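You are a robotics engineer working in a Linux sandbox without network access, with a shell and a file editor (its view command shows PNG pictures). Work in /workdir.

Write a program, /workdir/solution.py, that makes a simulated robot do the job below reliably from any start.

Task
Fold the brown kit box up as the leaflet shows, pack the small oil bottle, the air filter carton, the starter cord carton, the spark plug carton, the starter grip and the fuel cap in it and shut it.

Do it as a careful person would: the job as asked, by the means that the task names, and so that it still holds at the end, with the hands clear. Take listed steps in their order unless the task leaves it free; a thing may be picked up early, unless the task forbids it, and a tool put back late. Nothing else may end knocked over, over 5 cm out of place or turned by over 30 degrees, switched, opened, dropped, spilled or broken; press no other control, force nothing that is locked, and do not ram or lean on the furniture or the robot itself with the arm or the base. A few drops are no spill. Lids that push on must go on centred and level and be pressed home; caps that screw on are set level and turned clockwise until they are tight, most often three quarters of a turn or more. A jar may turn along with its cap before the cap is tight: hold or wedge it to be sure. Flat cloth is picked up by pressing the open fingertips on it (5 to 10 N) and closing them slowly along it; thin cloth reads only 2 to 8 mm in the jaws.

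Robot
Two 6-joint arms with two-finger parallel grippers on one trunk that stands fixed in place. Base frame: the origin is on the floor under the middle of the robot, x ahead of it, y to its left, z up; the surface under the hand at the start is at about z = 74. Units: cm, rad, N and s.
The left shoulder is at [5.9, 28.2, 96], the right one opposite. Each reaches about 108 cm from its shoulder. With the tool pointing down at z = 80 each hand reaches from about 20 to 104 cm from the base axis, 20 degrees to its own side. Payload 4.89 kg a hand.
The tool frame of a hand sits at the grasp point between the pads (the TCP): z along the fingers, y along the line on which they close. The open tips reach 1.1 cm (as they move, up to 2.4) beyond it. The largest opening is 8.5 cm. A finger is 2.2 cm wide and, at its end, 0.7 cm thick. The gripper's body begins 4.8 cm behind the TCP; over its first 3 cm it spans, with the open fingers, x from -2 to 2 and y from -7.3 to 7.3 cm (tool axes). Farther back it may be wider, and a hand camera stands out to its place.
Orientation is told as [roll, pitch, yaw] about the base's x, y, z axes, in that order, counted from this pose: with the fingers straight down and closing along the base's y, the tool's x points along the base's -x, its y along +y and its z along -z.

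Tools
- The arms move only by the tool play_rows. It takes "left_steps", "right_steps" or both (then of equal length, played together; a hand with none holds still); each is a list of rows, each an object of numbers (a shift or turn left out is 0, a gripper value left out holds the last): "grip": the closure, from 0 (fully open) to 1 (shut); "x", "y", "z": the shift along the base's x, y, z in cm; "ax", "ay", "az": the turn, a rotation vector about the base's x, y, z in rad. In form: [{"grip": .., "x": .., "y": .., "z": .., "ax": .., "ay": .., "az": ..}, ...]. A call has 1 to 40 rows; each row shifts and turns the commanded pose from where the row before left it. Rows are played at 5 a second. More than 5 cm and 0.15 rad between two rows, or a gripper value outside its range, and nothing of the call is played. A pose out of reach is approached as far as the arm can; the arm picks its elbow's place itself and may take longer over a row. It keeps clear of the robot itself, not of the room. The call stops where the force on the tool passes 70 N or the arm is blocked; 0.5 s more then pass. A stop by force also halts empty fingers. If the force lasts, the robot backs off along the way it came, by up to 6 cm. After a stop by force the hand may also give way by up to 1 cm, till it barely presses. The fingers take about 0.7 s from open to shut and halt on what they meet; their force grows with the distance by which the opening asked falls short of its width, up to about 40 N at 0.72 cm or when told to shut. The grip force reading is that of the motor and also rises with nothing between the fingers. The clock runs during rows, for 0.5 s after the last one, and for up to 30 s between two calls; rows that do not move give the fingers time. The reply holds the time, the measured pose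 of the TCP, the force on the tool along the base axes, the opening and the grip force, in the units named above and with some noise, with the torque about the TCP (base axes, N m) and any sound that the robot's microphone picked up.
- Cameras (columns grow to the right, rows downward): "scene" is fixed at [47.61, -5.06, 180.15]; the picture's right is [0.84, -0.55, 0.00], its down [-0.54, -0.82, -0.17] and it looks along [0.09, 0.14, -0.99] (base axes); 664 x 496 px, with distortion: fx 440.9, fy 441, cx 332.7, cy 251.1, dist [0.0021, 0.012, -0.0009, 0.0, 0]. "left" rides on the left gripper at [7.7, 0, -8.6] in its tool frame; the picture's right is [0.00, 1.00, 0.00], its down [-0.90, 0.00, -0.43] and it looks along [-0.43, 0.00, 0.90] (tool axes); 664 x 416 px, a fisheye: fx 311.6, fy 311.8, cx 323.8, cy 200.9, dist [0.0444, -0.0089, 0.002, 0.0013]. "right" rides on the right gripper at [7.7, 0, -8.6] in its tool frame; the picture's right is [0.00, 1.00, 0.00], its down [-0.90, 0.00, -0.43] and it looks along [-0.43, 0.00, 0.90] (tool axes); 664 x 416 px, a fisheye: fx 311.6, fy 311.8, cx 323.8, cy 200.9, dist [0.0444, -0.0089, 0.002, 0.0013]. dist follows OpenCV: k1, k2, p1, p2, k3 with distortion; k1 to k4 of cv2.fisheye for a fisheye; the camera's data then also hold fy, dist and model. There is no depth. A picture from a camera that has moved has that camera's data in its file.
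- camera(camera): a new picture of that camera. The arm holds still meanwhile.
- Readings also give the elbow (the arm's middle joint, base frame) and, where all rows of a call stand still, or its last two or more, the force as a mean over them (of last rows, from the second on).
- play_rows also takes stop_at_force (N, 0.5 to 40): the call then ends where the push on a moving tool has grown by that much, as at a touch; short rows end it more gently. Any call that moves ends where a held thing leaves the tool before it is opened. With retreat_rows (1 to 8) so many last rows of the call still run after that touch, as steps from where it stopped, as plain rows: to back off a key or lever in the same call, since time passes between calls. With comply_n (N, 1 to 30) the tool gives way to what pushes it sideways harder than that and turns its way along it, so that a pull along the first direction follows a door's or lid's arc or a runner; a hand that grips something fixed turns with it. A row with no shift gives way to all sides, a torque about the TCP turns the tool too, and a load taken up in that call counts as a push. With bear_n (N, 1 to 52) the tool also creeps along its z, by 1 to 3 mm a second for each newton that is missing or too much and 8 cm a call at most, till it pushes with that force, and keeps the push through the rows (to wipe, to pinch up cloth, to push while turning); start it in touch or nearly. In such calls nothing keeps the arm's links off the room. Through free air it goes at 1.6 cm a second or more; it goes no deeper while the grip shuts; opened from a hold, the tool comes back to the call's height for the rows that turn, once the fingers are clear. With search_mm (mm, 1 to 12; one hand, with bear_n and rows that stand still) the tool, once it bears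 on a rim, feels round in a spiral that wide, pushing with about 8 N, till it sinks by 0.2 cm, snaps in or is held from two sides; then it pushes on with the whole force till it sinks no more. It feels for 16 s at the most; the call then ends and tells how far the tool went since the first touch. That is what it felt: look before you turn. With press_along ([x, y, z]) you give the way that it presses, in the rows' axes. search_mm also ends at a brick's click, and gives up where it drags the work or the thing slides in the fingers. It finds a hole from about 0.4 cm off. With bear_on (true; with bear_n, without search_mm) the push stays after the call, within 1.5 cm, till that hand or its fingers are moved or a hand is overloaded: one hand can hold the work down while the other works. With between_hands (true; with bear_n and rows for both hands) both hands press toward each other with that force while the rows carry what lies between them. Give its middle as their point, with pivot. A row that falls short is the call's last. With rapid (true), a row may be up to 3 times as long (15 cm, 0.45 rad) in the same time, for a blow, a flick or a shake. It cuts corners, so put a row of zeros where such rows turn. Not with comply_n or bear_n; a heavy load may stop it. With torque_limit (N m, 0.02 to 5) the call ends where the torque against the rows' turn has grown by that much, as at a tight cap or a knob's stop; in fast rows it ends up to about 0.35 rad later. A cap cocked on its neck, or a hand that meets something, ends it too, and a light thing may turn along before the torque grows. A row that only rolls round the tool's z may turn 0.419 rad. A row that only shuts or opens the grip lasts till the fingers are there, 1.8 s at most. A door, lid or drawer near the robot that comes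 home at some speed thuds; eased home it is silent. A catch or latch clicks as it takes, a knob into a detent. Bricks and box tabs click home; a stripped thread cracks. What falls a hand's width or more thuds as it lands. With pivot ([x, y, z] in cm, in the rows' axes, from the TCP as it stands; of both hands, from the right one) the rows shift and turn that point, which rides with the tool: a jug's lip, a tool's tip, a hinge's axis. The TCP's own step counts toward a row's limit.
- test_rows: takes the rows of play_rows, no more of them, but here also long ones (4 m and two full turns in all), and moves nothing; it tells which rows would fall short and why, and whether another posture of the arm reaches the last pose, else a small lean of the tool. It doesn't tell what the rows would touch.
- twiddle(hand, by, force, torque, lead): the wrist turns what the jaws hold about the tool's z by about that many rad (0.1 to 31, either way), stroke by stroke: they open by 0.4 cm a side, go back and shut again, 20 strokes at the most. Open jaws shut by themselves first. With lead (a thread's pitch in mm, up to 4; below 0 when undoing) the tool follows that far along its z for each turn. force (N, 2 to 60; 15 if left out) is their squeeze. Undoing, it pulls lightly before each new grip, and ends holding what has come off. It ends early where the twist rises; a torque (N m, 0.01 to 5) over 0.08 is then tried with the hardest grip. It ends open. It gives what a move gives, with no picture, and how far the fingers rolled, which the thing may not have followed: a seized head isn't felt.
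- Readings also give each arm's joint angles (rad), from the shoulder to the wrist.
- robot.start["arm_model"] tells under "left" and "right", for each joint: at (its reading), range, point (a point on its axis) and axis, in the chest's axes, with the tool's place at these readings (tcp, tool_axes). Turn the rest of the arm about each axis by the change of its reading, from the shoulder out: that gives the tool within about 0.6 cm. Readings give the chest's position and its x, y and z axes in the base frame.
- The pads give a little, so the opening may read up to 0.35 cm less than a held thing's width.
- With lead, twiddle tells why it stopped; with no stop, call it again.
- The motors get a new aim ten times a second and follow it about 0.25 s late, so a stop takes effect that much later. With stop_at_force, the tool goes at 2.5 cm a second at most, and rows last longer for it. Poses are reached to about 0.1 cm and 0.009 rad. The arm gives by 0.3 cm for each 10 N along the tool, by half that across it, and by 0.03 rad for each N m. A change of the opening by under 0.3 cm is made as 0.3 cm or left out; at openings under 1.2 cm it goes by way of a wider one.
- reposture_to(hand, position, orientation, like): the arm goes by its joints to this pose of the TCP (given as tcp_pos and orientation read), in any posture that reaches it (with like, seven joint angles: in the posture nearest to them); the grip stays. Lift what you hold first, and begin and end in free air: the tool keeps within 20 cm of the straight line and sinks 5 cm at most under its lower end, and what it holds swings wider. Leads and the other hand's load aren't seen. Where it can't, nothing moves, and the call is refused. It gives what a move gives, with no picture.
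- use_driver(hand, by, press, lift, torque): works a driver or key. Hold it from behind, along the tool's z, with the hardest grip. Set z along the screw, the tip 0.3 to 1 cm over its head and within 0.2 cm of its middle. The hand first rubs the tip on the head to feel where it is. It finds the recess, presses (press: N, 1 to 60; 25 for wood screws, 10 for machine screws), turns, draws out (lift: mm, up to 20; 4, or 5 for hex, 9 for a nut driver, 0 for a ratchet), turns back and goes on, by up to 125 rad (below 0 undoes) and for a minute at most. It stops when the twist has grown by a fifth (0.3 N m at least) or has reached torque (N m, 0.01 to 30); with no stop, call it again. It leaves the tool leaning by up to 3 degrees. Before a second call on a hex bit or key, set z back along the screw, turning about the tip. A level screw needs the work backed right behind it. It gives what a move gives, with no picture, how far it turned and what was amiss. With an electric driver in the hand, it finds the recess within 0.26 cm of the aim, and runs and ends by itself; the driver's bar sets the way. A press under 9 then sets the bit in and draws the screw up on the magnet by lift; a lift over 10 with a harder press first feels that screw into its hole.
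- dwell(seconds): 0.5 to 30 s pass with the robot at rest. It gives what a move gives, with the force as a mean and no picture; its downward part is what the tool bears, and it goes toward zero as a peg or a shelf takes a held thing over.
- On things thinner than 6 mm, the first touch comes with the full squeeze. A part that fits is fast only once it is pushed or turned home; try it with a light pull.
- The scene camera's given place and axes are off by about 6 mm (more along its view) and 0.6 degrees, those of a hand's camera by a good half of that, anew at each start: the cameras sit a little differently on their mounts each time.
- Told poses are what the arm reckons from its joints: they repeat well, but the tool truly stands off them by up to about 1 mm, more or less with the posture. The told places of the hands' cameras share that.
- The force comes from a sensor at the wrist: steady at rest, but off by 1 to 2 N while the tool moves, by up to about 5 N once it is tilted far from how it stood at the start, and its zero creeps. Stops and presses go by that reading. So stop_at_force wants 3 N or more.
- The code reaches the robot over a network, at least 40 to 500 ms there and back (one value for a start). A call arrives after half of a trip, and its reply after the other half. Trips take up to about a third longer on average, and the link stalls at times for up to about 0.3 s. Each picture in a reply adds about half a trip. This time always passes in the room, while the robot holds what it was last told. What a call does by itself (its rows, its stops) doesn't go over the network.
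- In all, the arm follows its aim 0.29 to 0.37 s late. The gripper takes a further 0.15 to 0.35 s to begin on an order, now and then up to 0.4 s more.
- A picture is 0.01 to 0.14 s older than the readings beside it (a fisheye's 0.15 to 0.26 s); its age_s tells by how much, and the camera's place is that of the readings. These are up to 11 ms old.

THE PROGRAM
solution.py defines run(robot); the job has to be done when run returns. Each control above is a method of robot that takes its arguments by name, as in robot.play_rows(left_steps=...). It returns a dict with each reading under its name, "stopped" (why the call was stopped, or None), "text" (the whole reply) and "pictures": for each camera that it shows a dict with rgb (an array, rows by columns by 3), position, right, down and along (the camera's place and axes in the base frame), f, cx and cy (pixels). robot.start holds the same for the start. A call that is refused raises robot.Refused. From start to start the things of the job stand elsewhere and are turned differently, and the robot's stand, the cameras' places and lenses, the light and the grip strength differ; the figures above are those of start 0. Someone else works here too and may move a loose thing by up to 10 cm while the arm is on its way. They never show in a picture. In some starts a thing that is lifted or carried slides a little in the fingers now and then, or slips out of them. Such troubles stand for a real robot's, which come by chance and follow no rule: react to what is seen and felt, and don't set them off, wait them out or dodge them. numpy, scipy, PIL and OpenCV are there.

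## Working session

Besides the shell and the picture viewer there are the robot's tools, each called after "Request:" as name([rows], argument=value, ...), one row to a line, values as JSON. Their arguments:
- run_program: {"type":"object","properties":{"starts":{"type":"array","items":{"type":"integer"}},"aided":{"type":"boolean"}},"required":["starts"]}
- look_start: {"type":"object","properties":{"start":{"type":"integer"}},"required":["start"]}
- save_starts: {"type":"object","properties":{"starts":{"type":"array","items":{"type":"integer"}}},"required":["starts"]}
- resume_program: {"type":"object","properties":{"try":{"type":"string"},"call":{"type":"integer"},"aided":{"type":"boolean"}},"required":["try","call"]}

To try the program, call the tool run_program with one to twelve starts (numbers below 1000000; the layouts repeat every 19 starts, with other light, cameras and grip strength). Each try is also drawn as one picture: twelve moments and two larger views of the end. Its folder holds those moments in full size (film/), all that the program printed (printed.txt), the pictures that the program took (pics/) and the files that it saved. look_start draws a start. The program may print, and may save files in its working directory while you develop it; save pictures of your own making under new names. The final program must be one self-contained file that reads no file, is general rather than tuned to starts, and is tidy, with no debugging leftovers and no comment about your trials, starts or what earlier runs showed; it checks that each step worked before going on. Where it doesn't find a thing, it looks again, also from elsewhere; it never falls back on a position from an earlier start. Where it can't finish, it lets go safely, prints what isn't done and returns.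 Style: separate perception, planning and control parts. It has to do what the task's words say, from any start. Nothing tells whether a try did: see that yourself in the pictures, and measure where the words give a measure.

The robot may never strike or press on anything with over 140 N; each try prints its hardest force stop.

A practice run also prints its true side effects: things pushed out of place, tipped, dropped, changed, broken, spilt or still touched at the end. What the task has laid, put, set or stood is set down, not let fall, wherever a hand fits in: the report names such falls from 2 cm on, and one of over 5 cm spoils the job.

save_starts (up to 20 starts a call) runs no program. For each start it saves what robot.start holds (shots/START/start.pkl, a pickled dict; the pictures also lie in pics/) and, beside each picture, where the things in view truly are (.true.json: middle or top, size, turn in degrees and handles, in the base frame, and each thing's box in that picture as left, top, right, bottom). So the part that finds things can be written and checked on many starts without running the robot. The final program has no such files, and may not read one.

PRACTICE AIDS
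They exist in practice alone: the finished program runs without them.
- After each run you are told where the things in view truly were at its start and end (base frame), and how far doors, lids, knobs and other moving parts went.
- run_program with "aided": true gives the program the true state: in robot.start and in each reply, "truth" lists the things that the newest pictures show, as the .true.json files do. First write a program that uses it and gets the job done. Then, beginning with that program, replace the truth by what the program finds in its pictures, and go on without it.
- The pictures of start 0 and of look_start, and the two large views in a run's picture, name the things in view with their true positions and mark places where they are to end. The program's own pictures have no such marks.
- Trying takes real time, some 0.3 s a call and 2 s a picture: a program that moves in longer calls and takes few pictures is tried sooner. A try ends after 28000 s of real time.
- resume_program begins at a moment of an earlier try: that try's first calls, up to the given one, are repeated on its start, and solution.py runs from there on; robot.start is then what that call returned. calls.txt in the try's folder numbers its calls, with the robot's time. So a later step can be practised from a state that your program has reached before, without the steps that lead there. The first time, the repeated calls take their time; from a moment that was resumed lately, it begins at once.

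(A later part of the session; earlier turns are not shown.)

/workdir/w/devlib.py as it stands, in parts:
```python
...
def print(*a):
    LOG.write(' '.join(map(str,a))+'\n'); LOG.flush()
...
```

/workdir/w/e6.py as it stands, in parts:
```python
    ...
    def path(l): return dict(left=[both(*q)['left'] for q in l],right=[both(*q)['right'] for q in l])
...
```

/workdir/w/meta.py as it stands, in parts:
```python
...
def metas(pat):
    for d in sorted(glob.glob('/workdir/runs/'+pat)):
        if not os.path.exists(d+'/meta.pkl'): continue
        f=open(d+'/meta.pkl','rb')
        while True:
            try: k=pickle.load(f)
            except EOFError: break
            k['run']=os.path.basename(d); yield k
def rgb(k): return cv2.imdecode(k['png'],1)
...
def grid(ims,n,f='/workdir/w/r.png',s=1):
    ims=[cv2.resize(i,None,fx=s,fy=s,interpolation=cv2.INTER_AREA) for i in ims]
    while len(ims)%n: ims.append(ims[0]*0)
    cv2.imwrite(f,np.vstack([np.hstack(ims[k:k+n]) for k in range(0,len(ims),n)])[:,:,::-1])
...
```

```bash
cd /workdir && cat src/a_head.py src/d_control.py
```

```text
"""Fold the brown kit box, pack the six parts in it and shut it.

Lengths are in cm, forces in N, angles in degrees unless a name says otherwise.
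The box frame has u across the box (toward the robot), v from the front wall
toward the lid and w up from the table.
"""
import re
from contextlib import contextmanager, suppress
from dataclasses import dataclass, replace
from itertools import product
from typing import Optional

import cv2
import numpy as np
from scipy import ndimage
from scipy.optimize import least_squares
from scipy.spatial.transform import Rotation

# ----------------------------------------------------------------------------
# Geometry
# ----------------------------------------------------------------------------

HANDS = ('left', 'right')
U, V, W = np.eye(3)
TABLE_Z = 74.0
TOOL_DOWN = np.diag([-1.0, 1.0, -1.0])
MAX_GAP = 8.5
FINGER_WIDTH, FINGER_THICK = 2.2, 0.7

CARD = 0.3
HALF_WIDTH, HALF_DEPTH, WALL = 10.65, 8.15, 5.1
EAR_V = 7.85
WALL_TOP, INNER_WALL = 0.7, 4.95
LID_V, LID_HALF, LID = HALF_DEPTH + WALL, 10.2, 15.3
FLAP_V, FLAP, WING = LID_V + LID, 4.2, 4.2


class Trouble(Exception):
    """A step did not work out."""


class Slip(Trouble):
    """What was carried has left the fingers."""


def sind(angle):
    return np.sin(np.radians(angle))


def cosd(angle):
    return np.cos(np.radians(angle))


def heading(angle):
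    return np.array([cosd(angle), sind(angle), 0.0])


def bearing(vector):
    return np.degrees(np.arctan2(vector[1], vector[0]))


def turn(axis, angle):
    return Rotation.from_rotvec(np.asarray(axis, float) * np.radians(angle)).as_matrix()


def wrap(angle, period=360.0):
    return (angle + period / 2) % period - period / 2


def pose(position, rotation):
    matrix = np.eye(4)
    matrix[:3, :3], matrix[:3, 3] = rotation, position
    return matrix


def shifted(matrix, shift):
    return pose(matrix[:3, 3] + shift, matrix[:3, :3])


def difference(first, second):
    """The shift and the rotation vector (rad) from one pose to another."""
    return np.r_[second[:3, 3] - first[:3, 3], Rotation.from_matrix(second[:3, :3] @ first[:3, :3].T).as_rotvec()]


def between(first, second, part):
    step = difference(first, second) * part
    return pose(first[:3, 3] + step[:3], Rotation.from_rotvec(step[3:]).as_matrix() @ first[:3, :3])


def tip_reach(gap):
    """How far the fingertips stand beyond the TCP at this opening."""
    return np.sqrt(5.75 ** 2 - (gap / 2 - 0.55) ** 2) - 3.3


@dataclass(frozen=True)
class BoxFrame:
    """Where the box lies. `heading` is the direction from its front wall to its lid."""
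    x: float
    y: float
    heading: float

    @property
    def side(self):
        """+1 with the lid on the robot's right, -1 (a mirrored frame) with it on its left."""
        return 1.0 if sind(self.heading) < 0 else -1.0

    @property
    def axes(self):
        v = heading(self.heading)
        return np.column_stack([self.side * np.cross(v, W), v, W])

    @property
    def front_hand(self):
        return 'left' if self.side > 0 else 'right'

    @property
    def lid_hand(self):
        return 'right' if self.side > 0 else 'left'

    def points(self, local):
        return np.asarray(local, float) @ self.axes.T + [self.x, self.y, TABLE_Z]

    def local(self, points):
        return (np.asarray(points, float) - [self.x, self.y, TABLE_Z]) @ self.axes

    def tool_pose(self, local):
        return pose(self.points(local[:3, 3]), self.axes @ local[:3, :3] * [1, self.side, 1])

    def local_pose(self, matrix):
        return pose(self.local(matrix[:3, 3]), self.axes.T @ matrix[:3, :3] * [1, self.side, 1])


@dataclass(frozen=True)
class Way:
    """A waypoint: the tool's pose, the speed to it (cm/s), a new opening, and a rest there (s)."""
    pose: np.ndarray
    speed: float = 22.0
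    gap: Optional[float] = None
    rest: float = 0.0


# ----------------------------------------------------------------------------
# Control: the arms
# ----------------------------------------------------------------------------

class Arms:
    """Turns waypoints into rows and keeps track of the readings and the commanded poses."""
    ROW_TIME, ROW_TURN, CALL_ROWS, GIVE = 0.2, 0.14, 40, 0.015

    def __init__(self, robot):
        self.robot = robot
        self.readings = dict(robot.start)
        self.aim = {hand: self.measured(hand) for hand in HANDS}
        self.adrift = set(HANDS)
        self.clicks = 0

    def measured(self, hand):
        rotation = Rotation.from_euler('xyz', self.readings[hand + '_orientation']).as_matrix()
        return pose(self.readings[hand + '_tcp_pos'], rotation @ TOOL_DOWN)

    def force(self, hand):
        return np.array(self.readings[hand + '_contact_force'])

    def gap(self, hand):
        return self.readings[hand + '_finger_gap']

    def picture(self, hand):
        """A picture from a hand's camera, once the hand has come to rest in free air."""
        for _ in range(4):
            before = self.measured(hand)
            reply = self.robot.camera(camera=hand)
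            self.readings.update(reply)
            if np.linalg.norm(difference(before, self.measured(hand))[:3]) < 0.04:
                break
        self.aim[hand] = self.measured(hand)
        return reply['pictures'][hand]

    def follow(self, paths, carrying=False, **options):
        """Plays the hands' waypoints together. Tells whether an asked-for force stop came."""
        lines = {hand: self._samples(hand, ways) for hand, ways in paths.items()}
        while any(lines.values()):
            length = max(map(len, lines.values()))
            lines = {hand: line + [(line[-1][0], None)] * (length - len(line)) for hand, line in lines.items()}
            stop = self._play({hand: line[:self.CALL_ROWS] for hand, line in lines.items()}, options)
            if stop is None:
                self.aim.update({hand: line[:self.CALL_ROWS][-1][0] for hand, line in lines.items()})
                lines = {hand: line[self.CALL_ROWS:] for hand, line in lines.items()}
                continue
            intended, self.aim, self.adrift = self.aim, {hand: self.measured(hand) for hand in HANDS}, set(HANDS)
            if 'stop_at_force' in options and 'as was asked' in stop:
                return True
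            if 'left the tool' not in stop:
                raise Trouble(stop)
            if carrying:
                raise Slip(stop)
            row = int(re.search(r'row (\d+)', stop).group(1))
            lines = {hand: self._rejoined(hand, lines.get(hand, [(intended[hand], None)] * row), row) for hand in HANDS}
        for hand in paths:
            if 'bear_n' in options:
                self.adrift.add(hand)
                self.aim[hand] = shifted(self.measured(hand), -self.GIVE * self.force(hand))
            elif hand in self.adrift and np.linalg.norm(self.force(hand)) < 2.0:
                self.adrift.remove(hand)
                self.aim[hand] = self.measured(hand)
        return False

    def _play(self, lines, options):
        """One call of the robot. Returns why it ended early, or None."""
        reply = self.robot.play_rows(**{hand + '_steps': self._rows(hand, line) for hand, line in lines.items()}, **options)
        self.readings.update(reply)
        notes = reply['text'].splitlines()
        self.clicks += sum(note.count('click') for note in notes if note.startswith('heard'))
        return reply['stopped'] or next((note for note in notes if 'out of reach' in note), None)

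    def _samples(self, hand, ways):
        """One pose and opening (or None) for each row."""
        samples, last = [], self.aim[hand]
        for way in ways:
            line = []
            for target in wrist_turn(last, way.pose):
                step = difference(last, target)
                count = int(np.ceil(max(np.linalg.norm(step[:3]) / (way.speed * self.ROW_TIME),
                                        np.linalg.norm(step[3:]) / self.ROW_TURN, 1e-3)))
                line += [between(last, target, (k + 1) / count) for k in range(count)]
                last = target
            line += [last] * int(round(way.rest / self.ROW_TIME))
            samples += [(line[0], way.gap)] + [(matrix, None) for matrix in line[1:]]
        return samples

    def _rows(self, hand, samples):
        rows, last = [], self.aim[hand]
        for target, gap in samples:
            rows.append(dict(zip(('x', 'y', 'z', 'ax', 'ay', 'az'), difference(last, target).tolist())))
            if gap is not None:
                rows[-1]['grip'] = float(np.clip(1 - gap / MAX_GAP, 0, 1))
            last = target
        return rows

    def _rejoined(self, hand, line, done):
        """What is left of a path after a harmless stop, from where the hand stands."""
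        gaps = [gap for _, gap in line[:done] if gap is not None]
        return self._samples(hand, [Way(line[done - 1][0], gap=gaps[-1] if gaps else None)]) + line[done:]
```

```bash
cd /workdir && cat w/lp.sh; echo; sh w/lp.sh 076_start88 130 | sed -n '/SLIP starter grip/,$p' | head -40; echo ------; sh w/lp.sh 076_start95 130 | tail -25; echo -----;  sh w/lp.sh 076_start90 130 | tail -30; grep -h "home" runs/076_*/log.txt | head -20
```

```text
# sh w/lp.sh DIR : terse packing log
sed -n "/== seed/p;/== pack/,/== END/p" /workdir/runs/$1/log.txt | grep -E '^(>>|==)|!!|box=' | grep -v 'inhand\|sharpen True' | sed 's/; the commanded pose.*measured//; s/stopped in //; s/np.float64//g; s/array//; s/the force on the tool changed by as much as was asked/touch/; s/ carton//; s/width=//; s/along=//; s/across=//; s/twist=//; s/0000000*[0-9]//; s/  */ /g' | cut -c1-${2:-130}

== SLIP starter grip call 416 [-17.4 22.39 0.9 ] 68 0
>> find starter grip NONE (([-17.36, 22.4 , 0.9 ]), 68, 0)
>> find starter grip#0 -0.2,-0.2,0/0.88@0.0 (([-17.36, 22.4 , 0.9 ]), 68, 0)
>> find starter grip#0 -0.2,-0.2,0/0.89@0.0 (([-17.36, 22.4 , 0.9 ]), 68, 0)
>> grasps 2 (Hold(1.3, -2.4, 0.85, 0.0), 2.9)
>> find starter grip#0 -0.2,-0.1,0/0.89@0.0 (([-17.36, 22.5 , 0.9 ]), 70, 0)
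== RESULT starter grip FAILED a part lies where no fingers get at it 99 s [-17.38 22.5 0.9 ] 0
>> find fuel cap -0.1,-0.2,0/0.94@0.0 (([-18.73, 32.11, 1. ]), 19, 0)
>> grasps 22 (Hold(4.1, 0.0, 0.0, 0), 5.699999999999999)
== SLIP fuel cap call 465 [1.02 5.8 2.3 ] -41 92
>> find fuel cap NONE (([1.04, 5.81, 2.3 ]), -41, 92)
>> find fuel cap#1 -0.2,-0.2,0/0.90@0.3 (([1.04, 5.81, 2.3 ]), -41, 92)
>> find fuel cap#1 -0.6,-0.4,9/0.82@2.4 (([1.04, 5.81, 2.3 ]), -41, 92)
>> find fuel cap#1 -1.6,-0.9,-3/0.66@5.4 (([1.04, 5.81, 2.3 ]), -41, 92)
>> hold 0.9 [-4.1 -0.8 16.9]
#490 1080s R(1.3,6.2,6.8) F(1,0,0) g0.0/29 !! row 11 (right hand): touch; the commanded box=(53.3, 6.6, 74.1, -180.0, 0)
>> find fuel cap NONE (([1.06, 4.2 , 1.4 ]), -69, 167)
>> find fuel cap#0 -0.1,-0.4,0/0.94@0.3 (([1.06, 4.2 , 1.4 ]), -69, 167)
>> find fuel cap#0 -0.4,-0.2,0/0.91@2.4 (([1.06, 4.2 , 1.4 ]), -69, 167)
>> find fuel cap#1 -1.2,-0.7,-15/0.76@5.4 (([1.06, 4.2 , 1.4 ]), -69, 167)
>> find fuel cap#0 -0.0,0.2,0/0.92@0.3 (([1.06, 4.2 , 1.4 ]), -69, 167)
>> find fuel cap#0 0.0,-0.5,0/0.90@2.4 (([1.06, 4.2 , 1.4 ]), -69, 167)
>> find fuel cap#1 0.5,-1.6,64/0.75@5.4 (([1.06, 4.2 , 1.4 ]), -69, 167)
>> stray fuel cap {}
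== RESULT fuel cap ok 105 s [1.06 4.2 1.4 ] 167
== FAIL pack Trouble('dev end') lf=49 iw=90 wt=90 llw=97 fw=89 rlw=95 bw=34 box=(53.3, 6.6, 74.1, -180.0, 0) ls=90 lfe=90 lbe=88 r
== END t 1120 lf=49 iw=90 wt=90 llw=97 fw=89 rlw=95 bw=34 box=(53.3, 6.6, 74.1, -180.0, 0) ls=90 lfe=90 lbe=88 rfe=90 rs=89 rbe=88
------
== seed 26069
== pack call 163 t 455 err(0.3,0.1,-0.7) rbe=88 iw=90 rlw=92 wt=90 rs=89 fw=89 lfe=90 bw=34 ls=89 rfe=90 lf=18 llw=97 lbe=89
#164 461s L(-0.0,-9.0,28.1) F(-0,0,-0) g8.5/0 R(0.0,19.4,28.0) F(-0,0,-1) g8.5/0 lf=48 box=(63.0, 6.8, 74.1, -178.0, 0)
>> find oil bottle 0.0,-0.0,0/0.94@0.0 (([-5.59, 43.04, 1. ]), -22, 0)
>> grasps 8 (Hold(3.6, -0.7, 0.0, 0.0), 5.2)
== SLIP oil bottle call 174 [-14.65 1.05 1.8 ] 86 90
>> find oil bottle#2 -0.2,0.2,2/0.89@0.3 (([-14.61, 1.09, 1.8 ]), 86, 90)
>> find oil bottle#2 -0.1,0.3,0/1.00@0.0 (([-14.61, 1.09, 1.8 ]), 86, 90)
>> find oil bottle#2 0.0,-1.2,0/0.89@2.4 (([-14.61, 1.09, 1.8 ]), 86, 90)
>> find oil bottle#2 -0.1,0.3,0/1.00@0.0 (([-14.61, 1.09, 1.8 ]), 86, 90)
>> find oil bottle#2 -0.0,-1.1,0/0.89@2.4 (([-14.61, 1.09, 1.8 ]), 86, 90)
>> grasps 0 []
>> drag oil bottle [[ 1. -0.04 0. ]
#192 524s R(-18.8,-1.2,14.0) F(-1,-0,-0) g0.0/19 !! right hand out of reach, approached as far as the arm can: row 10 (row 10: joi
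#194 529s R(-18.6,-1.0,15.6) F(-0,0,-1) g1.0/0 !! right hand out of reach, approached as far as the arm can: row 7 (row 7: joint 3
== FAIL pack Trouble('right hand out of reach, approached as far as the arm can: row 7 (row 7: joint 3 at its end (1 is at the sho
#196 534s R(-18.4,-0.9,17.2) F(-1,-0,-1) g2.0/0 !! right hand out of reach, approached as far as the arm can: row 7 (row 7: joint 
== END t 534 rbe=88 iw=90 rlw=92 wt=90 rs=89 fw=89 lfe=90 bw=34 box=(63.0, 6.8, 74.1, -178.0, 0) ls=89 rfe=90 lf=48 llw=97 lbe=89
-----
>> find starter grip#0 0.1,-0.0,-2/0.84@0.3 (([ 6.04, -3.08, 1.2 ]), 89, 180)
>> find starter grip#0 -0.6,-0.1,-1/0.77@2.4 (([ 6.04, -3.08, 1.2 ]), 89, 180)
>> find starter grip#1 4.5,7.0,-87/0.78@5.4 (([ 6.04, -3.08, 1.2 ]), 89, 180)
== RESULT starter grip ok 190 s [ 6.04 -3.08 1.2 ] 180
>> find fuel cap -0.1,0.0,0/0.95@0.0 (([-24.18, 35.39, 1. ]), -69, 0)
>> grasps 24 (Hold(4.1, 0.0, 0.0, 0), 5.699999999999999)
== SLIP fuel cap call 592 [-5.98 -0.13 3.3 ] 80 0
>> find fuel cap#0 0.5,-1.0,0/0.89@0.3 (([-5.98, -0.11, 3.3 ]), 80, 0)
>> find fuel cap#0 -0.3,0.8,0/0.85@0.3 (([-5.98, -0.11, 3.3 ]), 80, 0)
>> find fuel cap#0 -0.1,0.0,0/0.97@2.4 (([-5.98, -0.11, 3.3 ]), 80, 0)
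>> find fuel cap#1 0.6,-1.3,-74/0.82@5.4 (([-5.98, -0.11, 3.3 ]), 80, 0)
>> find fuel cap#0 0.6,0.6,0/0.83@0.3 (([-5.98, -0.11, 3.3 ]), 80, 0)
>> find fuel cap#0 0.1,0.0,0/0.97@2.4 (([-5.98, -0.11, 3.3 ]), 80, 0)
>> find fuel cap#0 -0.6,-0.7,0/0.82@5.4 (([-5.98, -0.11, 3.3 ]), 80, 0)
>> find fuel cap#0 0.6,0.6,0/0.83@0.3 (([-5.98, -0.11, 3.3 ]), 80, 0)
>> find fuel cap#0 0.1,0.1,0/0.96@2.4 (([-5.98, -0.11, 3.3 ]), 80, 0)
>> find fuel cap#0 -0.5,-0.7,0/0.81@5.4 (([-5.98, -0.11, 3.3 ]), 80, 0)
>> grasps 24 (Hold(4.1, 0.0, 0.0, 0), 5.699999999999999)
#621 1368s L(-16.9,-19.8,2.9) F(1,-1,1) g4.0/18 !! row 20 (left hand): touch; the commanded 
>> find fuel cap NONE (([-16.87, -19.82, 1.1 ]), 80, 0)
>> find fuel cap#0 0.0,0.1,0/0.95@0.3 (([-16.87, -19.82, 1.1 ]), 80, 0)
>> find fuel cap#0 0.0,0.1,0/0.96@0.0 (([-16.87, -19.82, 1.1 ]), 80, 0)
>> grasps 24 (Hold(4.1, 0.0, 0.0, 0), 5.699999999999999)
>> find fuel cap#0 -0.1,0.2,0/0.91@0.3 (([-2.07, -2.25, 1.3 ]), -69, 0)
>> find fuel cap#0 0.1,0.0,0/0.95@0.3 (([-2.07, -2.25, 1.3 ]), -69, 0)
>> find fuel cap#0 -0.4,-0.2,0/0.91@2.4 (([-2.07, -2.25, 1.3 ]), -69, 0)
>> find fuel cap#1 -1.2,-0.9,40/0.77@5.4 (([-2.07, -2.25, 1.3 ]), -69, 0)
== RESULT fuel cap ok 156 s [-2.07 -2.25 1.3 ] 0
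== FAIL pack Trouble('dev end') lf=48 rlw=94 iw=90 wt=90 fw=89 rbe=89 rfe=90 box=(62.9, 7.7, 74.1, -178.0, 0) lfe=90 rs=89 ls=89 b
== END t 1444 lf=48 rlw=94 iw=90 wt=90 fw=89 rbe=89 rfe=90 box=(62.9, 7.7, 74.1, -178.0, 0) lfe=90 rs=89 ls=89 bw=35 llw=96 lbe=86
>> home [-1.   0.   0.6]
>> home [-0.4  0.3 -0.1]
>> home [ 0.4  0.1 -0.9]
>> home [-0.3  0.3 -1. ]
```

```bash
cd /workdir && cat src/b_see2.py | sed -n 1,260p
```

```text
# ----------------------------------------------------------------------------
# Perception: the parts
# ----------------------------------------------------------------------------

def block(left, right, near, far):
    return np.array([(left, near), (right, near), (right, far), (left, far)], float)


def disc(radius):
    angles = np.arange(0, 360, 20)
    return radius * np.c_[cosd(angles), sind(angles)]


@dataclass(frozen=True)
class Hold:
    """Where jaws can take a part: its width there, their place from its middle, and their turn from square to its length."""
    width: float
    along: float = 0.0
    across: float = 0.0
    twist: float = 0.0


@dataclass(frozen=True, eq=False)
class Shape:
    """A part as it lies on the table.

    `patches` are the convex pieces that show its colour, each with its lowest
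    and highest level; of several `colours`, any may match, and a match counts
    from `fair` on. The first of its `holds` is the usual one.
    """
    length: float
    width: float
    height: float
    colours: tuple
    patches: tuple
    holds: tuple
    fair: float = 0.7

    @property
    def round(self):
        return self.length == self.width

    @property
    def on_end(self):
        return self.height > WALL


def cuboid(length, width, height, *colours):
    holds = [Hold(width, share * (length / 2 - 0.9)) for share in (0, 0.5, -0.5, 1, -1)]
    holds += [Hold(length, 0.0, share * (width / 2 - 0.3), 90) for share in (0, 1, -1) if length + 1.6 < MAX_GAP]
    return Shape(length, width, height, colours, ((block(-length / 2, length / 2, -width / 2, width / 2), 0.0, height),), tuple(holds))


def bottle(width, height, colour, mark, fair):
    holds = tuple(Hold(width, along) for along in (-0.7, -1.9, 0.9, -3.0))
    return Shape(8.0, width, height, (colour,), ((mark, height, height),), holds, fair)


BOTTLE_LABEL, BOTTLE_CAP = block(-3.35, 1.45, -1.35, 1.35), block(2.7, 4.0, -0.75, 0.75)
T_GRIP = Shape(6.2, 3.0, 1.8, ('dark', 'black'), (
    (np.array([(-3.1, 1.48), (3.1, 1.48), (3.1, 0.35), (0.95, 0.0), (-0.95, 0.0), (-3.1, 0.35)]), 0.1, 1.7),
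    (np.array([(-0.95, 0.0), (0.95, 0.0), (0.68, -1.48), (-0.68, -1.48)]), 0.1, 1.7)),
    (Hold(3.0), Hold(6.2, 0.0, 0.7, 90), Hold(1.3, 2.4, 0.85), Hold(1.3, -2.4, 0.85), Hold(6.2, 0.0, -0.1, 90)), 0.75)
ROUND_CAP = Shape(4.1, 4.1, 2.1, ('red',), ((disc(2.03), 0.0, 1.6),), tuple(Hold(4.1, twist=twist) for twist in range(0, 180, 15)))
PARTS = {  # each part's usual shape, then those that it may show after a fall
    'oil bottle': (bottle(3.6, 2.1, 'label', BOTTLE_LABEL, 0.78), bottle(3.6, 2.1, 'white', BOTTLE_CAP, 0.75),
                   bottle(2.1, 3.6, 'white', BOTTLE_CAP, 0.75)),
    'air filter carton': (cuboid(5.8, 4.2, 2.0, 'blue'), cuboid(5.8, 2.0, 4.2, 'blue'), cuboid(4.2, 2.0, 5.8, 'blue')),
    'starter cord carton': (cuboid(6.6, 3.0, 2.0, 'green'), cuboid(6.6, 2.0, 3.0, 'green'), cuboid(3.0, 2.0, 6.6, 'green')),
    'spark plug carton': (cuboid(8.0, 2.2, 2.2, 'yellow'),),
    'starter grip': (T_GRIP, cuboid(6.2, 1.8, 2.0, 'dark', 'black')),
    'fuel cap': (ROUND_CAP, cuboid(3.4, 2.0, 3.0, 'red'))}


@dataclass(frozen=True)
class Found:
    """The shape that a part showed, where it was seen, how well it matched (0 to 1), and on what level it was taken to lie."""
    shape: Shape
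    x: float
    y: float
    heading: float
    match: float = 0.0
    floor: float = 0.0

    @property
    def xy(self):
        return np.array([self.x, self.y])

    def moved(self, shift):
        return Found(self.shape, self.x + shift[0], self.y + shift[1], self.heading)


DARKNESS = {'dark': 0.55, 'black': 0.75}    # how far below the surroundings' log brightness; a shadow may be dark, too


def colour_mask(levels, seen, colour):
    """Which pixels have a colour; `levels` are log colours in which the table is grey."""
    red, green, blue = np.moveaxis(levels, -1, 0)
    masks = {'blue': (blue - red > 0.36) & (blue - green > 0.12),
             'green': (green - red > 0.14) & (2 * green - red - blue > 0.16),
             'yellow': (green - blue > 0.4) & (red - green < 0.42 * (green - blue)) & (red > green - 0.1),
             'red': (red - green > 0.55) & (red - blue > 0.45)}
    if colour in masks:
        return masks[colour] & seen
    brightest = levels.max(-1)
    grey = (abs(blue - red - 0.2) < 0.32) & (green - red < 0.25)
    return (brightest < np.percentile(brightest[seen], 72) - DARKNESS[colour]) & grey & seen


def brush(radius):
    return cv2.getStructuringElement(cv2.MORPH_ELLIPSE, (2 * int(round(radius)) + 1,) * 2)


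def filled(mask, largest):
    """The mask's blobs up to a size, each grown to its convex hull."""
    result = np.zeros_like(mask)
    for contour in cv2.findContours(mask, cv2.RETR_EXTERNAL, cv2.CHAIN_APPROX_SIMPLE)[0]:
        hull = cv2.convexHull(contour)
        if cv2.contourArea(hull) < largest:
            cv2.fillConvexPoly(result, hull, 1)
    return result


class ShapeMatcher:
    """Matches a part's silhouette to the blobs of its colour in one view."""

    def __init__(self, view, shape, colour, low, high, step, floor):
        self.shape, self.colour, self.low, self.step, self.floor = shape, colour, low, step, floor
        self.eye = view.place - TABLE_Z * W
        rgb, self.seen = view.sample(view.rgb, level_grid(low, high, step, floor + shape.height))
        self.levels = np.log(cv2.GaussianBlur(rgb, (0, 0), 0.1 / step) + 6) - view.camera.tint
        self.mask = self._blobs() if self.seen.any() else self.seen.astype(np.uint8)

    def _blobs(self):
        mask = colour_mask(self.levels, self.seen, self.colour).astype(np.uint8)
        mask = cv2.morphologyEx(mask, cv2.MORPH_OPEN, brush(0.1 / self.step))
        if self.colour in DARKNESS:
            return cv2.morphologyEx(mask, cv2.MORPH_CLOSE, brush(0.35 / self.step))
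        return filled(cv2.morphologyEx(mask, cv2.MORPH_CLOSE, brush(0.6 / self.step)), 90 / self.step ** 2)

    def matches(self):
        areas = [cv2.contourArea(np.float32(corners)) for corners, _, _ in self.shape.patches]
        own_middle = np.average([corners.mean(0) for corners, _, _ in self.shape.patches], axis=0, weights=areas)
        _, _, stats, middles = cv2.connectedComponentsWithStats(self.mask)
        sizes = stats[:, cv2.CC_STAT_AREA] * self.step ** 2 / sum(areas)
        return [self._settle(self.low + middle * self.step, own_middle)
                for middle, size in zip(middles[1:], sizes[1:]) if 0.45 < size < 2.6]

    def _settle(self, middle, own_middle):
        """The best match near a blob's middle, with the part lying either way round."""
        def start(angle):
            return np.r_[middle - turn(W, angle)[:2, :2] @ own_middle, angle]

        angle = max(range(0, 1 if self.shape.round else 360, 12), key=lambda angle: self._score(start(angle)))
        return max((self._climb(start(angle + half)) for half in (0, 180)), key=lambda found: found.match)

    def _climb(self, place):
        best = self._score(place)
        moves = np.vstack([np.diag([1, 1, 14.0]), -np.diag([1, 1, 14.0])])
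        for size in (0.5, 0.25, 0.12, 0.06):
            while True:
                score, index = max((self._score(place + size * move), index) for index, move in enumerate(moves))
                if score <= best + 1e-4:
                    break
                best, place = score, place + size * moves[index]
        return Found(self.shape, *place, best, self.floor)

    def _cells(self, place, points, level):
        """Where points of the part, at a height, show in the grid that lies level with its top."""
        placed = points @ turn(W, place[2])[:2, :2].T + place[:2] - self.eye[:2]
        drop = self.eye[2] - self.floor
        return (self.eye[:2] + placed * (drop - self.shape.height) / (drop - level) - self.low) / self.step

    def _score(self, place):
        """Shared over joint area of the part's silhouette and the mask round it."""
        reach = int(6.0 / self.step)
        corner = np.round((place[:2] - self.low) / self.step).astype(int) - reach
        if corner.min() < 0 or (corner + 2 * reach > self.mask.shape[::-1]).any():
            return 0.0
        outline = np.zeros((8 * reach, 8 * reach), np.uint8)
        for corners, bottom, top in self.shape.patches:
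            cells = (np.vstack([self._cells(place, corners, level) for level in (bottom, top)]) - corner) * 4 + 1.5
            cv2.fillConvexPoly(outline, cv2.convexHull(np.round(cells * 8).astype(np.int32)), 255, shift=3)
        outline = cv2.resize(outline, (2 * reach, 2 * reach), interpolation=cv2.INTER_AREA) / 255.0
        size = 2 * int(0.9 / self.step) + 1
        window = np.s_[corner[1]:corner[1] + 2 * reach, corner[0]:corner[0] + 2 * reach]
        mask = self.mask[window] * cv2.dilate((outline > 0).astype(np.uint8), np.ones((size, size), np.uint8))
        return float(np.minimum(outline, mask).sum() / np.maximum(outline, mask).sum())


def spots(left, right, near, far):
    x, y = np.meshgrid(np.linspace(left, right, 1 + round((right - left) / 0.3)), np.linspace(near, far, 1 + round((far - near) / 0.3)))
    return np.c_[x.ravel(), y.ravel()]


class LabelMatcher(ShapeMatcher):
    """Matches the bottle's pattern: a label that is dark in blue light within a white rim, and a cap that is dark in red light."""
    RED, BLUE = 0, 2
    PATTERN = (  # spots, their height, their shade and the colour in which it shows
        (np.vstack([spots(-3.1, 1.2, y, y) for y in (-1.1, 0.0, 1.1)] + [spots(x, x, -1.1, 1.1) for x in (-3.1, 1.2)]), 2.1, -1.0, BLUE),
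        (np.vstack([spots(-3.3, 1.4, y, y) for y in (-1.58, 1.58)]), 2.1, 1.0, BLUE),
        (np.vstack([spots(x, x, -1.3, 1.3) for x in (-3.62, 1.72)]), 2.1, 1.0, BLUE),
        (spots(3.05, 3.65, -0.5, 0.5), 1.3, -1.0, RED),
        (np.vstack([spots(3.0, 4.2, y, y) for y in (-1.5, 1.5)] + [spots(4.7, 4.7, -1.2, 1.2)]), 1.3, 0.3, RED))

    def _blobs(self):
        blue = np.where(self.seen, self.levels[..., 2], np.median(self.levels[self.seen, 2])).astype(np.float32)
        around = cv2.morphologyEx(blue, cv2.MORPH_CLOSE, np.ones((int(4.2 / self.step) | 1,) * 2, np.uint8))
        label = (around - cv2.GaussianBlur(blue, (0, 0), 0.3 / self.step) > 0.5) & (around - blue > 0.35)
        return cv2.morphologyEx(label.astype(np.uint8), cv2.MORPH_OPEN, brush(0.65 / self.step))

    def _score(self, place):
        """The correlation of the picture with the pattern, each of whose regions counts alike; less where no cap stands out."""
        regions = [(*self._cells(place, points, level).T[::-1], np.full(len(points), colour)) for points, level, _, colour in self.PATTERN]
        levels = [ndimage.map_coordinates(self.levels, region, order=1) for region in regions]
        weights = np.concatenate([ndimage.map_coordinates(self.seen, region[:2], order=0) / len(region[0]) for region in regions])
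        if weights.sum() < 0.94 * len(regions):
            return 0.0
        shades = np.concatenate([np.full(len(points), shade) for points, _, shade, _ in self.PATTERN])
        spread = np.cov(np.exp(np.concatenate(levels)), shades, aweights=weights)
        capped = np.interp(np.median(levels[-1]) - np.median(levels[-2]), [0.1, 0.35], [0.65, 1.0])
        return float(capped * spread[0, 1] / np.sqrt(spread[0, 0] * spread[1, 1] + 1e-9))


class BareBottleMatcher(ShapeMatcher):
    """Matches the bottle with its label out of sight: an evenly light body with darker surroundings, next to the black cap."""

    def _blobs(self):
        return cv2.morphologyEx(colour_mask(self.levels, self.seen, 'black').astype(np.uint8), cv2.MORPH_OPEN, brush(0.3 / self.step))

    def _score(self, place):
        def blue(points, level=self.shape.height):
            return ndimage.map_coordinates(self.levels[..., 2], self._cells(place, points, level).T[::-1], order=1)

        def rim(half, rear):
            return [blue(spots(rear, 1.4, y, y)) for y in (half, -half)] + [blue(spots(rear, rear, -half, half))]

        body = np.concatenate(rim(self.shape.width / 2 - 0.35, -3.6))
        white = np.percentile(body, 70)
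        sides = [np.clip((white - side) / 0.2, 0, 1).mean() for side in rim(self.shape.width / 2 + 0.3, -4.3)]
        cap = np.clip((white - blue(spots(3.05, 3.65, -0.4, 0.4), self.shape.height / 2 + 0.4)) / 1.0, 0, 1).mean()
        return float(np.clip(1.2 - abs(body - white) / 0.3, 0, 1).mean() * (np.mean(sides) + min(sides)) / 2 * cap)


def find_part(views, shapes, low, high, step, floor=0.0, lenient=False):
    """The best supported match of a part's shapes between two corners, or None. In the box, among its neighbours, less will do."""
    low, high, allowance = np.subtract(low, 6.5), np.add(high, 6.5), 0.12 if floor or lenient else 0.0
    matchers = [{'label': LabelMatcher, 'white': BareBottleMatcher}.get(colour, ShapeMatcher)(view, shape, colour, low, high, step, floor)
                for view in views for shape in shapes for colour in shape.colours]

    def margin(found):
        return found.match - found.shape.fair + allowance

    def backing(found):
        return sum(margin(other) ** 2 for other in matches if other.shape is found.shape and np.linalg.norm(other.xy - found.xy) < 2.0)

    matches = [found for matcher in matchers for found in matcher.matches() if margin(found) > 0]
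    return max(matches, key=lambda found: backing(found) + 0.01 * found.match, default=None)
```

```bash
cd /workdir && sh w/lp.sh 076_start90 150 | sed -n '/SLIP oil/,/RESULT oil/p' | head -50; echo -----; sh w/lp.sh 076_start96 150 | sed -n '/SLIP starter grip/,/RESULT starter grip/p' | head -50
```

```text
== SLIP oil bottle call 136 [-15.72 3.57 1.8 ] -3 90
>> find oil bottle NONE (([-15.68, 3.58, 1.8 ]), -3, 90)
>> find oil bottle NONE (([-15.68, 3.58, 1.8 ]), -3, 90)
>> find oil bottle NONE (([-15.68, 3.58, 1.8 ]), -3, 90)
>> find oil bottle NONE (([-15.68, 3.58, 1.8 ]), -3, 90)
>> find oil bottle NONE (([-15.68, 3.58, 1.8 ]), -3, 90)
>> find oil bottle NONE (([-15.68, 3.58, 1.8 ]), -3, 90)
>> find oil bottle NONE (([-15.68, 3.58, 1.8 ]), -3, 90)
>> find oil bottle NONE (([-15.68, 3.58, 1.8 ]), -3, 90)
>> find oil bottle#2 -0.3,-1.6,0/0.66@5.4 (([-15.68, 3.58, 1.8 ]), -3, 90)
>> find oil bottle NONE (([-15.68, 3.58, 1.8 ]), -3, 90)
== RESULT oil bottle FAILED the oil bottle could not be made out 296 s [-15.71 3.57 1.8 ] 90
-----
== SLIP starter grip call 373 [-9.49 4.43 1.8 ] 90 90
>> find starter grip NONE (([-9.5 , 4.44, 1.8 ]), 90, 90)
>> find starter grip NONE (([-9.5 , 4.44, 1.8 ]), 90, 90)
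>> find starter grip NONE (([-9.5 , 4.44, 1.8 ]), 90, 90)
>> find starter grip#1 0.1,-0.2,-2/0.73@0.3 (([-9.5 , 4.44, 1.8 ]), 90, 90)
>> find starter grip#0 0.2,0.1,1/0.68@2.4 (([-9.5 , 4.44, 1.8 ]), 90, 90)
>> hold 0.9 [-3.2 0.1 17.6]
#418 1124s R(-9.5,4.7,7.7) F(-1,0,1) g0.0/33 !! row 4 (right hand): touch; the commanded 
>> find starter grip NONE (([-9.64, 4.42, 1.8 ]), 90, 90)
>> find starter grip#0 0.8,0.2,0/0.77@0.3 (([-9.64, 4.42, 1.8 ]), 90, 90)
>> find starter grip#0 -0.1,-0.0,-2/0.66@2.4 (([-9.64, 4.42, 1.8 ]), 90, 90)
>> find starter grip#1 0.0,-0.2,-3/0.76@0.3 (([-9.64, 4.42, 1.8 ]), 90, 90)
>> find starter grip#0 0.2,-0.4,-1/0.69@2.4 (([-9.64, 4.42, 1.8 ]), 90, 90)
>> hold 0.9 [-4.3 -0.1 17.6]
#440 1180s R(-9.6,4.6,7.7) F(-0,0,1) g0.0/33 !! row 4 (right hand): touch; the commanded ls=91
>> find starter grip NONE (([-9.67, 4.45, 1.8 ]), 90, 90)
>> find starter grip#0 0.7,0.0,0/0.77@0.3 (([-9.67, 4.45, 1.8 ]), 90, 90)
>> find starter grip#0 -0.1,0.3,-1/0.66@2.4 (([-9.67, 4.45, 1.8 ]), 90, 90)
>> find starter grip#1 0.0,-0.2,-3/0.75@0.3 (([-9.67, 4.45, 1.8 ]), 90, 90)
>> find starter grip#1 -0.6,-0.6,-6/0.64@2.4 (([-9.67, 4.45, 1.8 ]), 90, 90)
>> hold 0.9 [-3.7 0.4 15.7]
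#462 1236s R(-9.6,4.5,7.7) F(-0,0,0) g0.0/33 !! row 4 (right hand): touch; the commanded ls=91
>> find starter grip NONE (([-9.62, 4.46, 1.8 ]), 90, 90)
>> find starter grip#0 0.7,0.2,0/0.76@0.3 (([-9.62, 4.46, 1.8 ]), 90, 90)
>> find starter grip#0 -0.1,-0.2,-1/0.65@2.4 (([-9.62, 4.46, 1.8 ]), 90, 90)
>> find starter grip#1 0.1,-0.2,-1/0.76@0.3 (([-9.62, 4.46, 1.8 ]), 90, 90)
>> find starter grip#0 0.2,-0.2,0/0.70@2.4 (([-9.62, 4.46, 1.8 ]), 90, 90)
>> hold 0.9 [-3.9 0.6 19.4]
#484 1292s R(-9.7,4.6,7.7) F(-0,0,1) g0.0/33 !! row 4 (right hand): touch; the commanded ls=91
#486 1297s L(8.6,-13.6,10.0) F(0,-2,1) g0.0/34 fw=89 box=(58.1, 7.9, 74.1, -179.0, 0)
>> find starter grip NONE (([-9.57, 4.46, 1.8 ]), -90, 90)
>> find starter grip#0 0.8,0.1,-1/0.77@0.3 (([-9.57, 4.46, 1.8 ]), -90, 90)
>> find starter grip#0 -0.1,-0.2,-2/0.66@2.4 (([-9.57, 4.46, 1.8 ]), -90, 90)
>> find starter grip#1 0.2,-0.1,-1/0.76@0.3 (([-9.57, 4.46, 1.8 ]), -90, 90)
>> find starter grip#0 0.3,-0.5,-2/0.70@2.4 (([-9.57, 4.46, 1.8 ]), -90, 90)
>> hold 0.9 [-4.5 0.6 17.8]
#506 1347s R(-9.8,4.6,7.7) F(-1,-0,1) g0.0/32 !! row 4 (right hand): touch; the commanded ls=91
>> find starter grip NONE (([-9.56, 4.5 , 1.8 ]), -90, 90)
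>> find starter grip#0 0.8,-0.0,-1/0.79@0.3 (([-9.56, 4.5 , 1.8 ]), -90, 90)
>> find starter grip#0 -0.0,-0.2,-2/0.67@2.4 (([-9.56, 4.5 , 1.8 ]), -90, 90)
>> find starter grip#1 0.2,-0.2,-1/0.75@0.3 (([-9.56, 4.5 , 1.8 ]), -90, 90)
>> find starter grip#1 -0.4,-0.3,-5/0.64@2.4 (([-9.56, 4.5 , 1.8 ]), -90, 90)
>> hold 0.9 [-4.3 1. 17.9]
#528 1404s R(-9.6,4.7,7.7) F(-1,-0,0) g0.0/33 !! row 4 (right hand): touch; the commanded ls=91
>> find starter grip NONE (([-9.59, 4.48, 1.8 ]), -90, 90)
>> find starter grip#0 0.8,0.0,0/0.77@0.3 (([-9.59, 4.48, 1.8 ]), -90, 90)
>> find starter grip#0 -0.1,0.0,-1/0.65@2.4 (([-9.59, 4.48, 1.8 ]), -90, 90)
>> find starter grip#1 0.1,-0.1,-3/0.76@0.3 (([-9.59, 4.48, 1.8 ]), -90, 90)
>> find starter grip#0 0.3,-0.4,-1/0.70@2.4 (([-9.59, 4.48, 1.8 ]), -90, 90)
>> hold 0.9 [-4.3 0.9 18.6]
```

```bash
cd /workdir && cat w/meta.py | head -60; cat src/dev.py | sed -n 1,113p
```

```text
import pickle,glob,os,sys,types,numpy as np,cv2
def sol():
    src=''.join(open('/workdir/src/'+f).read() for f in sorted(os.listdir('/workdir/src')) if f[1]=='_')
    m=types.ModuleType('sol'); sys.modules['sol']=m; exec(src,m.__dict__); return m
m=sol(); np.set_printoptions(precision=2,suppress=True,linewidth=200)
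def metas(pat):
    for d in sorted(glob.glob('/workdir/runs/'+pat)):
        if not os.path.exists(d+'/meta.pkl'): continue
        f=open(d+'/meta.pkl','rb')
        while True:
            try: k=pickle.load(f)
            except EOFError: break
            k['run']=os.path.basename(d); yield k
def rgb(k): return cv2.imdecode(k['png'],1)
def view(k):
    c=m.Camera(); c.mount,c.tint=k['mount'],k['tint']; return m.View({**k['pic'],'rgb':rgb(k)},c)
def frame(k): return m.BoxFrame(*k['frame'])
def tframe(k): b=k['truth']['brown kit box']; return m.BoxFrame(b['centre'][0],b['centre'][1],b['yaw']+90)
def ang(k): return {(''.join(w[0] for w in n.split()) if ' ' in n else n):round(t['now']) for n,t in k['truth'].items() if 'now' in t}
def grid(ims,n,f='/workdir/w/r.png',s=1):
    ims=[cv2.resize(i,None,fx=s,fy=s,interpolation=cv2.INTER_AREA) for i in ims]
    while len(ims)%n: ims.append(ims[0]*0)
    cv2.imwrite(f,np.vstack([np.hstack(ims[k:k+n]) for k in range(0,len(ims),n)])[:,:,::-1])
_card={}
def view(k):
    c=m.Camera(); c.mount,c.tint=k['mount'],k['tint']; c.card_warmth=k.get('card') or _card.get((k['run'],k['hand']),0); return m.View({**k['pic'],'rgb':rgb(k)},c)


# ---------------------------------------------------------------- development only
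np.set_printoptions(precision=2, suppress=True, linewidth=200)
LOG = open('log.txt', 'w')
def log(*a):
    LOG.write(' '.join(map(str, a)) + '\n'); LOG.flush()
import os
log(os.getcwd())
class Spy:
    """Wraps the robot, logs every call and keeps the truth."""
    def __init__(s, robot):
        s.r = robot; s.start = robot.start; s.Refused = robot.Refused; s.n = 0; s.truth = {}; s.frame = None; s.last = {}; s.tag = ''; s.always = (); s.note(robot.start)
    def note(s, r):
        s.fresh = {t['name'].replace('brown kit box ', ''): t for t in r.get('truth', [])}; s.truth.update(s.fresh)
    def true_frame(s):
        b = s.truth['brown kit box']; return BoxFrame(b['centre'][0], b['centre'][1], b['yaw'] + 90)
    def angles(s):
        now = {(''.join(w[0] for w in n.split()) if ' ' in n else n): round(t['now']) for n, t in s.fresh.items() if 'now' in t}
        b = s.fresh.get('brown kit box')
        if b: now['box'] = (b['centre'][0], b['centre'][1], b['centre'][2], b['yaw'], b['tilt'])
        o = ' '.join(f'{k}={v}' for k, v in now.items() if s.last.get(k, 0) != v or k in s.always); s.last.update(now); return o
    def __getattr__(s, name):
        def call(**kw):
            r = getattr(s.r, name)(**kw); s.n += 1; s.lastr = r
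            if name == 'test_rows': return r
            s.note(r); o = f'#{s.n} {s.tag}'; s.tag = ''
            if name == 'camera': o += ' shot ' + kw['camera']
            else:
                o += f" {r['t']:.0f}s"
                for h in HANDS:
                    if h + '_steps' in kw or name == 'dwell':
                        p, F = np.array(r[h + '_tcp_pos']), np.array(r[h + '_contact_force'])
                        if s.frame: p, F = s.frame.local(p), F @ s.frame.axes
                        o += f" {h[0].upper()}({p[0]:.1f},{p[1]:.1f},{p[2]:.1f}) F({F[0]:.0f},{F[1]:.0f},{F[2]:.0f}) g{r[h + '_finger_gap']:.1f}/{r.get(h + '_gripper_force', 0):.0f}"
                extra = [l for l in r['text'].split('\n') if l.strip() and not l.startswith(('t:', 'left_', 'right_', 'chest', 'stopped', 'stops so far')) and 'joints allow' not in l]
                if r['stopped'] or extra: o += ' !! ' + (r['stopped'] or '')[:100] + ' / '.join(extra)[:200]
            log(o, s.angles()); return r
        return call

import pickle, traceback
SPY = None; BENCH = None; META = []
def DBG(*a): log('>>', *a)
def pname(sh): return next(p for p in PARTS if sh in PARTS[p])
def tname(p): return 'small oil bottle' if p == 'oil bottle' else p
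BOTTLE, FILTER, CORD, PLUG, GRIP, CAP = PARTS
def INHAND(packer, grasp):
    v = packer.bench.view(grasp.hand); t = SPY.truth[tname(pname(grasp.shape))]; T = packer.arms.measured(grasp.hand)
    DBG('inhand', pname(grasp.shape), (np.array(t['centre']) - T[:3, 3]) @ T[:3, :3], 'planned', round(grasp.offset, 1), 'tilt', t['tilt'])
def ferr():
    t = SPY.true_frame(); f = BENCH.frame
    return f'err({t.local([f.x, f.y, 74])[0]:.1f},{t.local([f.x, f.y, 74])[1]:.1f},{wrap(f.heading - t.heading):.1f})'
def _patch():
    B = Bench; view0, sharp0, init0 = B.view, B.sharpen, B.__init__
    def init(s, robot):
        global BENCH
        init0(s, robot); BENCH = s
        if RESUME:
            import glob
            ds = [(f, pickle.load(open(f, 'rb'))) for r in RESUME[0].split() for f in sorted(glob.glob(f'/workdir/runs/{r}/state_{RESUME[1]}.pkl'))]
            name, d = min(ds, key=lambda k: sum(np.linalg.norm(k[1]['aim'][h][:3, 3] - s.arms.aim[h][:3, 3]) for h in HANDS)); log('== resume', name)
            s.frame = BoxFrame(*d['frame']); s.table_edge = d['edge']; s.parts = {p: Found(PARTS[p][0], *d['parts'][p]) for p in PARTS if p in d['parts']}
            for h in HANDS: s.cameras[h].mount, s.cameras[h].tint, s.cameras[h].card_warmth = (*d['cams'][h], d['cams'][h][1][0] - d['cams'][h][1][2] + .25)[:3]
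            s.lid_raised = RESUME[1] in ('pack', 'shut_lid'); s.arms.aim = d['aim']; s.arms.adrift = d['adrift']; SPY.n = d['n']; SPY.frame = s.frame; SPY.truth = {**d['truth'], **SPY.truth}
    def view(s, hand):
        v = view0(s, hand)
        META.append(dict(n=SPY.n, hand=hand, step=SPY.step, by=[f.name for f in traceback.extract_stack()[-6:-1]], truth=dict(SPY.truth), tool=s.arms.measured(hand), gap=s.arms.gap(hand),
                         frame=s.frame and (s.frame.x, s.frame.y, s.frame.heading), mount=s.cameras[hand].mount, tint=s.cameras[hand].tint, card=s.cameras[hand].card_warmth, edge=s.table_edge,
                         pic={k: w for k, w in SPY.lastr['pictures'][hand].items() if k != 'rgb'}, png=cv2.imencode('.png', np.asarray(SPY.lastr['pictures'][hand]['rgb']))[1]))
        pickle.dump(META[-1], open('meta.pkl', 'ab')); return v
    def sharpen(s, views, *o):
        r = sharp0(s, views, *o); SPY.frame = s.frame
        DBG('sharpen', r, ferr(), [round(float(support(views, s.frame, k)), 2) for k in o]); return r
    B.__init__, B.view, B.sharpen = init, view, sharpen
    fp0 = find_part
    def fp(views, shapes, *a):
        part = pname(shapes[0]); f = fp0(views, shapes, *a); t = SPY.truth.get(tname(part))
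        if (len(views) <= 2 or f is None) and not (f is None and len(a) > 3 and a[3] > 1):
            DBG('find', part + ('#%d' % shapes.index(f.shape) if f and len(shapes) > 1 else ''), 'NONE' if f is None else '%.1f,%.1f,%d/%.2f@%.1f' % (f.x - t['centre'][0], f.y - t['centre'][1], 0 if f.shape.round else wrap(f.heading - t['yaw'], 180), f.match, f.floor),
                t and (BENCH.frame.local(t['centre']), round(wrap(t['yaw'] - BENCH.frame.heading - 90, 180)), t['tilt']))
        return f
    globals()['find_part'] = fp
    def wrapstep(cls, name):
        f = getattr(cls, name)
        def g(s, *a):
            b = BENCH; SPY.step = name
            if RESUME and name == RESUME[1]:
                SPY.on = True
                if cls is Packer: s.area = working_area(b.frame, b.frame)
            if not SPY.on: return
            if b.frame:
                SPY.frame = b.frame
                pickle.dump(dict(frame=(b.frame.x, b.frame.y, b.frame.heading), edge=b.table_edge, parts={p: (k.x, k.y, k.heading, k.match) for p, k in b.parts.items()},
                                 cams={h: (c.mount, c.tint, c.card_warmth) for h, c in b.cameras.items()}, aim=b.arms.aim, adrift=b.arms.adrift, n=SPY.n, truth=SPY.truth), open(f'state_{name}.pkl', 'wb'))
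            log('==', name, 'call', SPY.n, 't', round(b.arms.readings['t']), *([ferr()] if b.frame else []), ' '.join(f'{k}={v}' for k, v in SPY.last.items() if v and k != 'box'))
            try: r = f(s, *a)
            except Exception as e:
                log('== FAIL', name, repr(e)[:300], ' '.join(f'{k}={v}' for k, v in SPY.last.items() if v)); raise
            if name == UNTIL:
                log('== STOP', ' '.join(f'{k}={v}' for k, v in SPY.last.items() if v)); raise Trouble('dev stop')
            return r
        setattr(cls, name, g)
    for cls, names in ((Bench, 'survey'), (Packer, 'clear_working_area gather pack'), (Folder, 'square_blank fold_sides fold_ears fold_front crease_lid raise_lid shut_lid')):
        for name in names.split(): wrapstep(cls, name)
_run = run
def run(robot):
    global SPY
    SPY = Spy(robot); SPY.on = not RESUME; SPY.step = ''; _patch()
    try: _run(SPY)
    except Exception: log('== CRASH', traceback.format_exc()); raise
    log('== END t', round(BENCH.arms.readings['t']), ' '.join(f'{k}={v}' for k, v in SPY.last.items() if v))
    if BENCH.frame and SPY.truth:
        f = SPY.true_frame(); log('== parts', *[f"{p.split()[-2][:4]}{f.local(SPY.truth[tname(p)]['centre']).round(1).tolist()}" for p in PARTS])
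```

```bash
cd /workdir && cat > w/t1.py <<'E'
import sys; sys.path.insert(0,'/workdir/w')
from meta import *
ks=[k for k in metas('076_start90') if 136<k['n']<200 and '_look_at' in k['by']]
print([(k['n'],k['hand']) for k in ks])
grid([rgb(k) for k in ks[:4]],2)
E
python w/t1.py
```

```text
[(153, 'right'), (156, 'right'), (169, 'right'), (172, 'right'), (185, 'right'), (188, 'right')]
```

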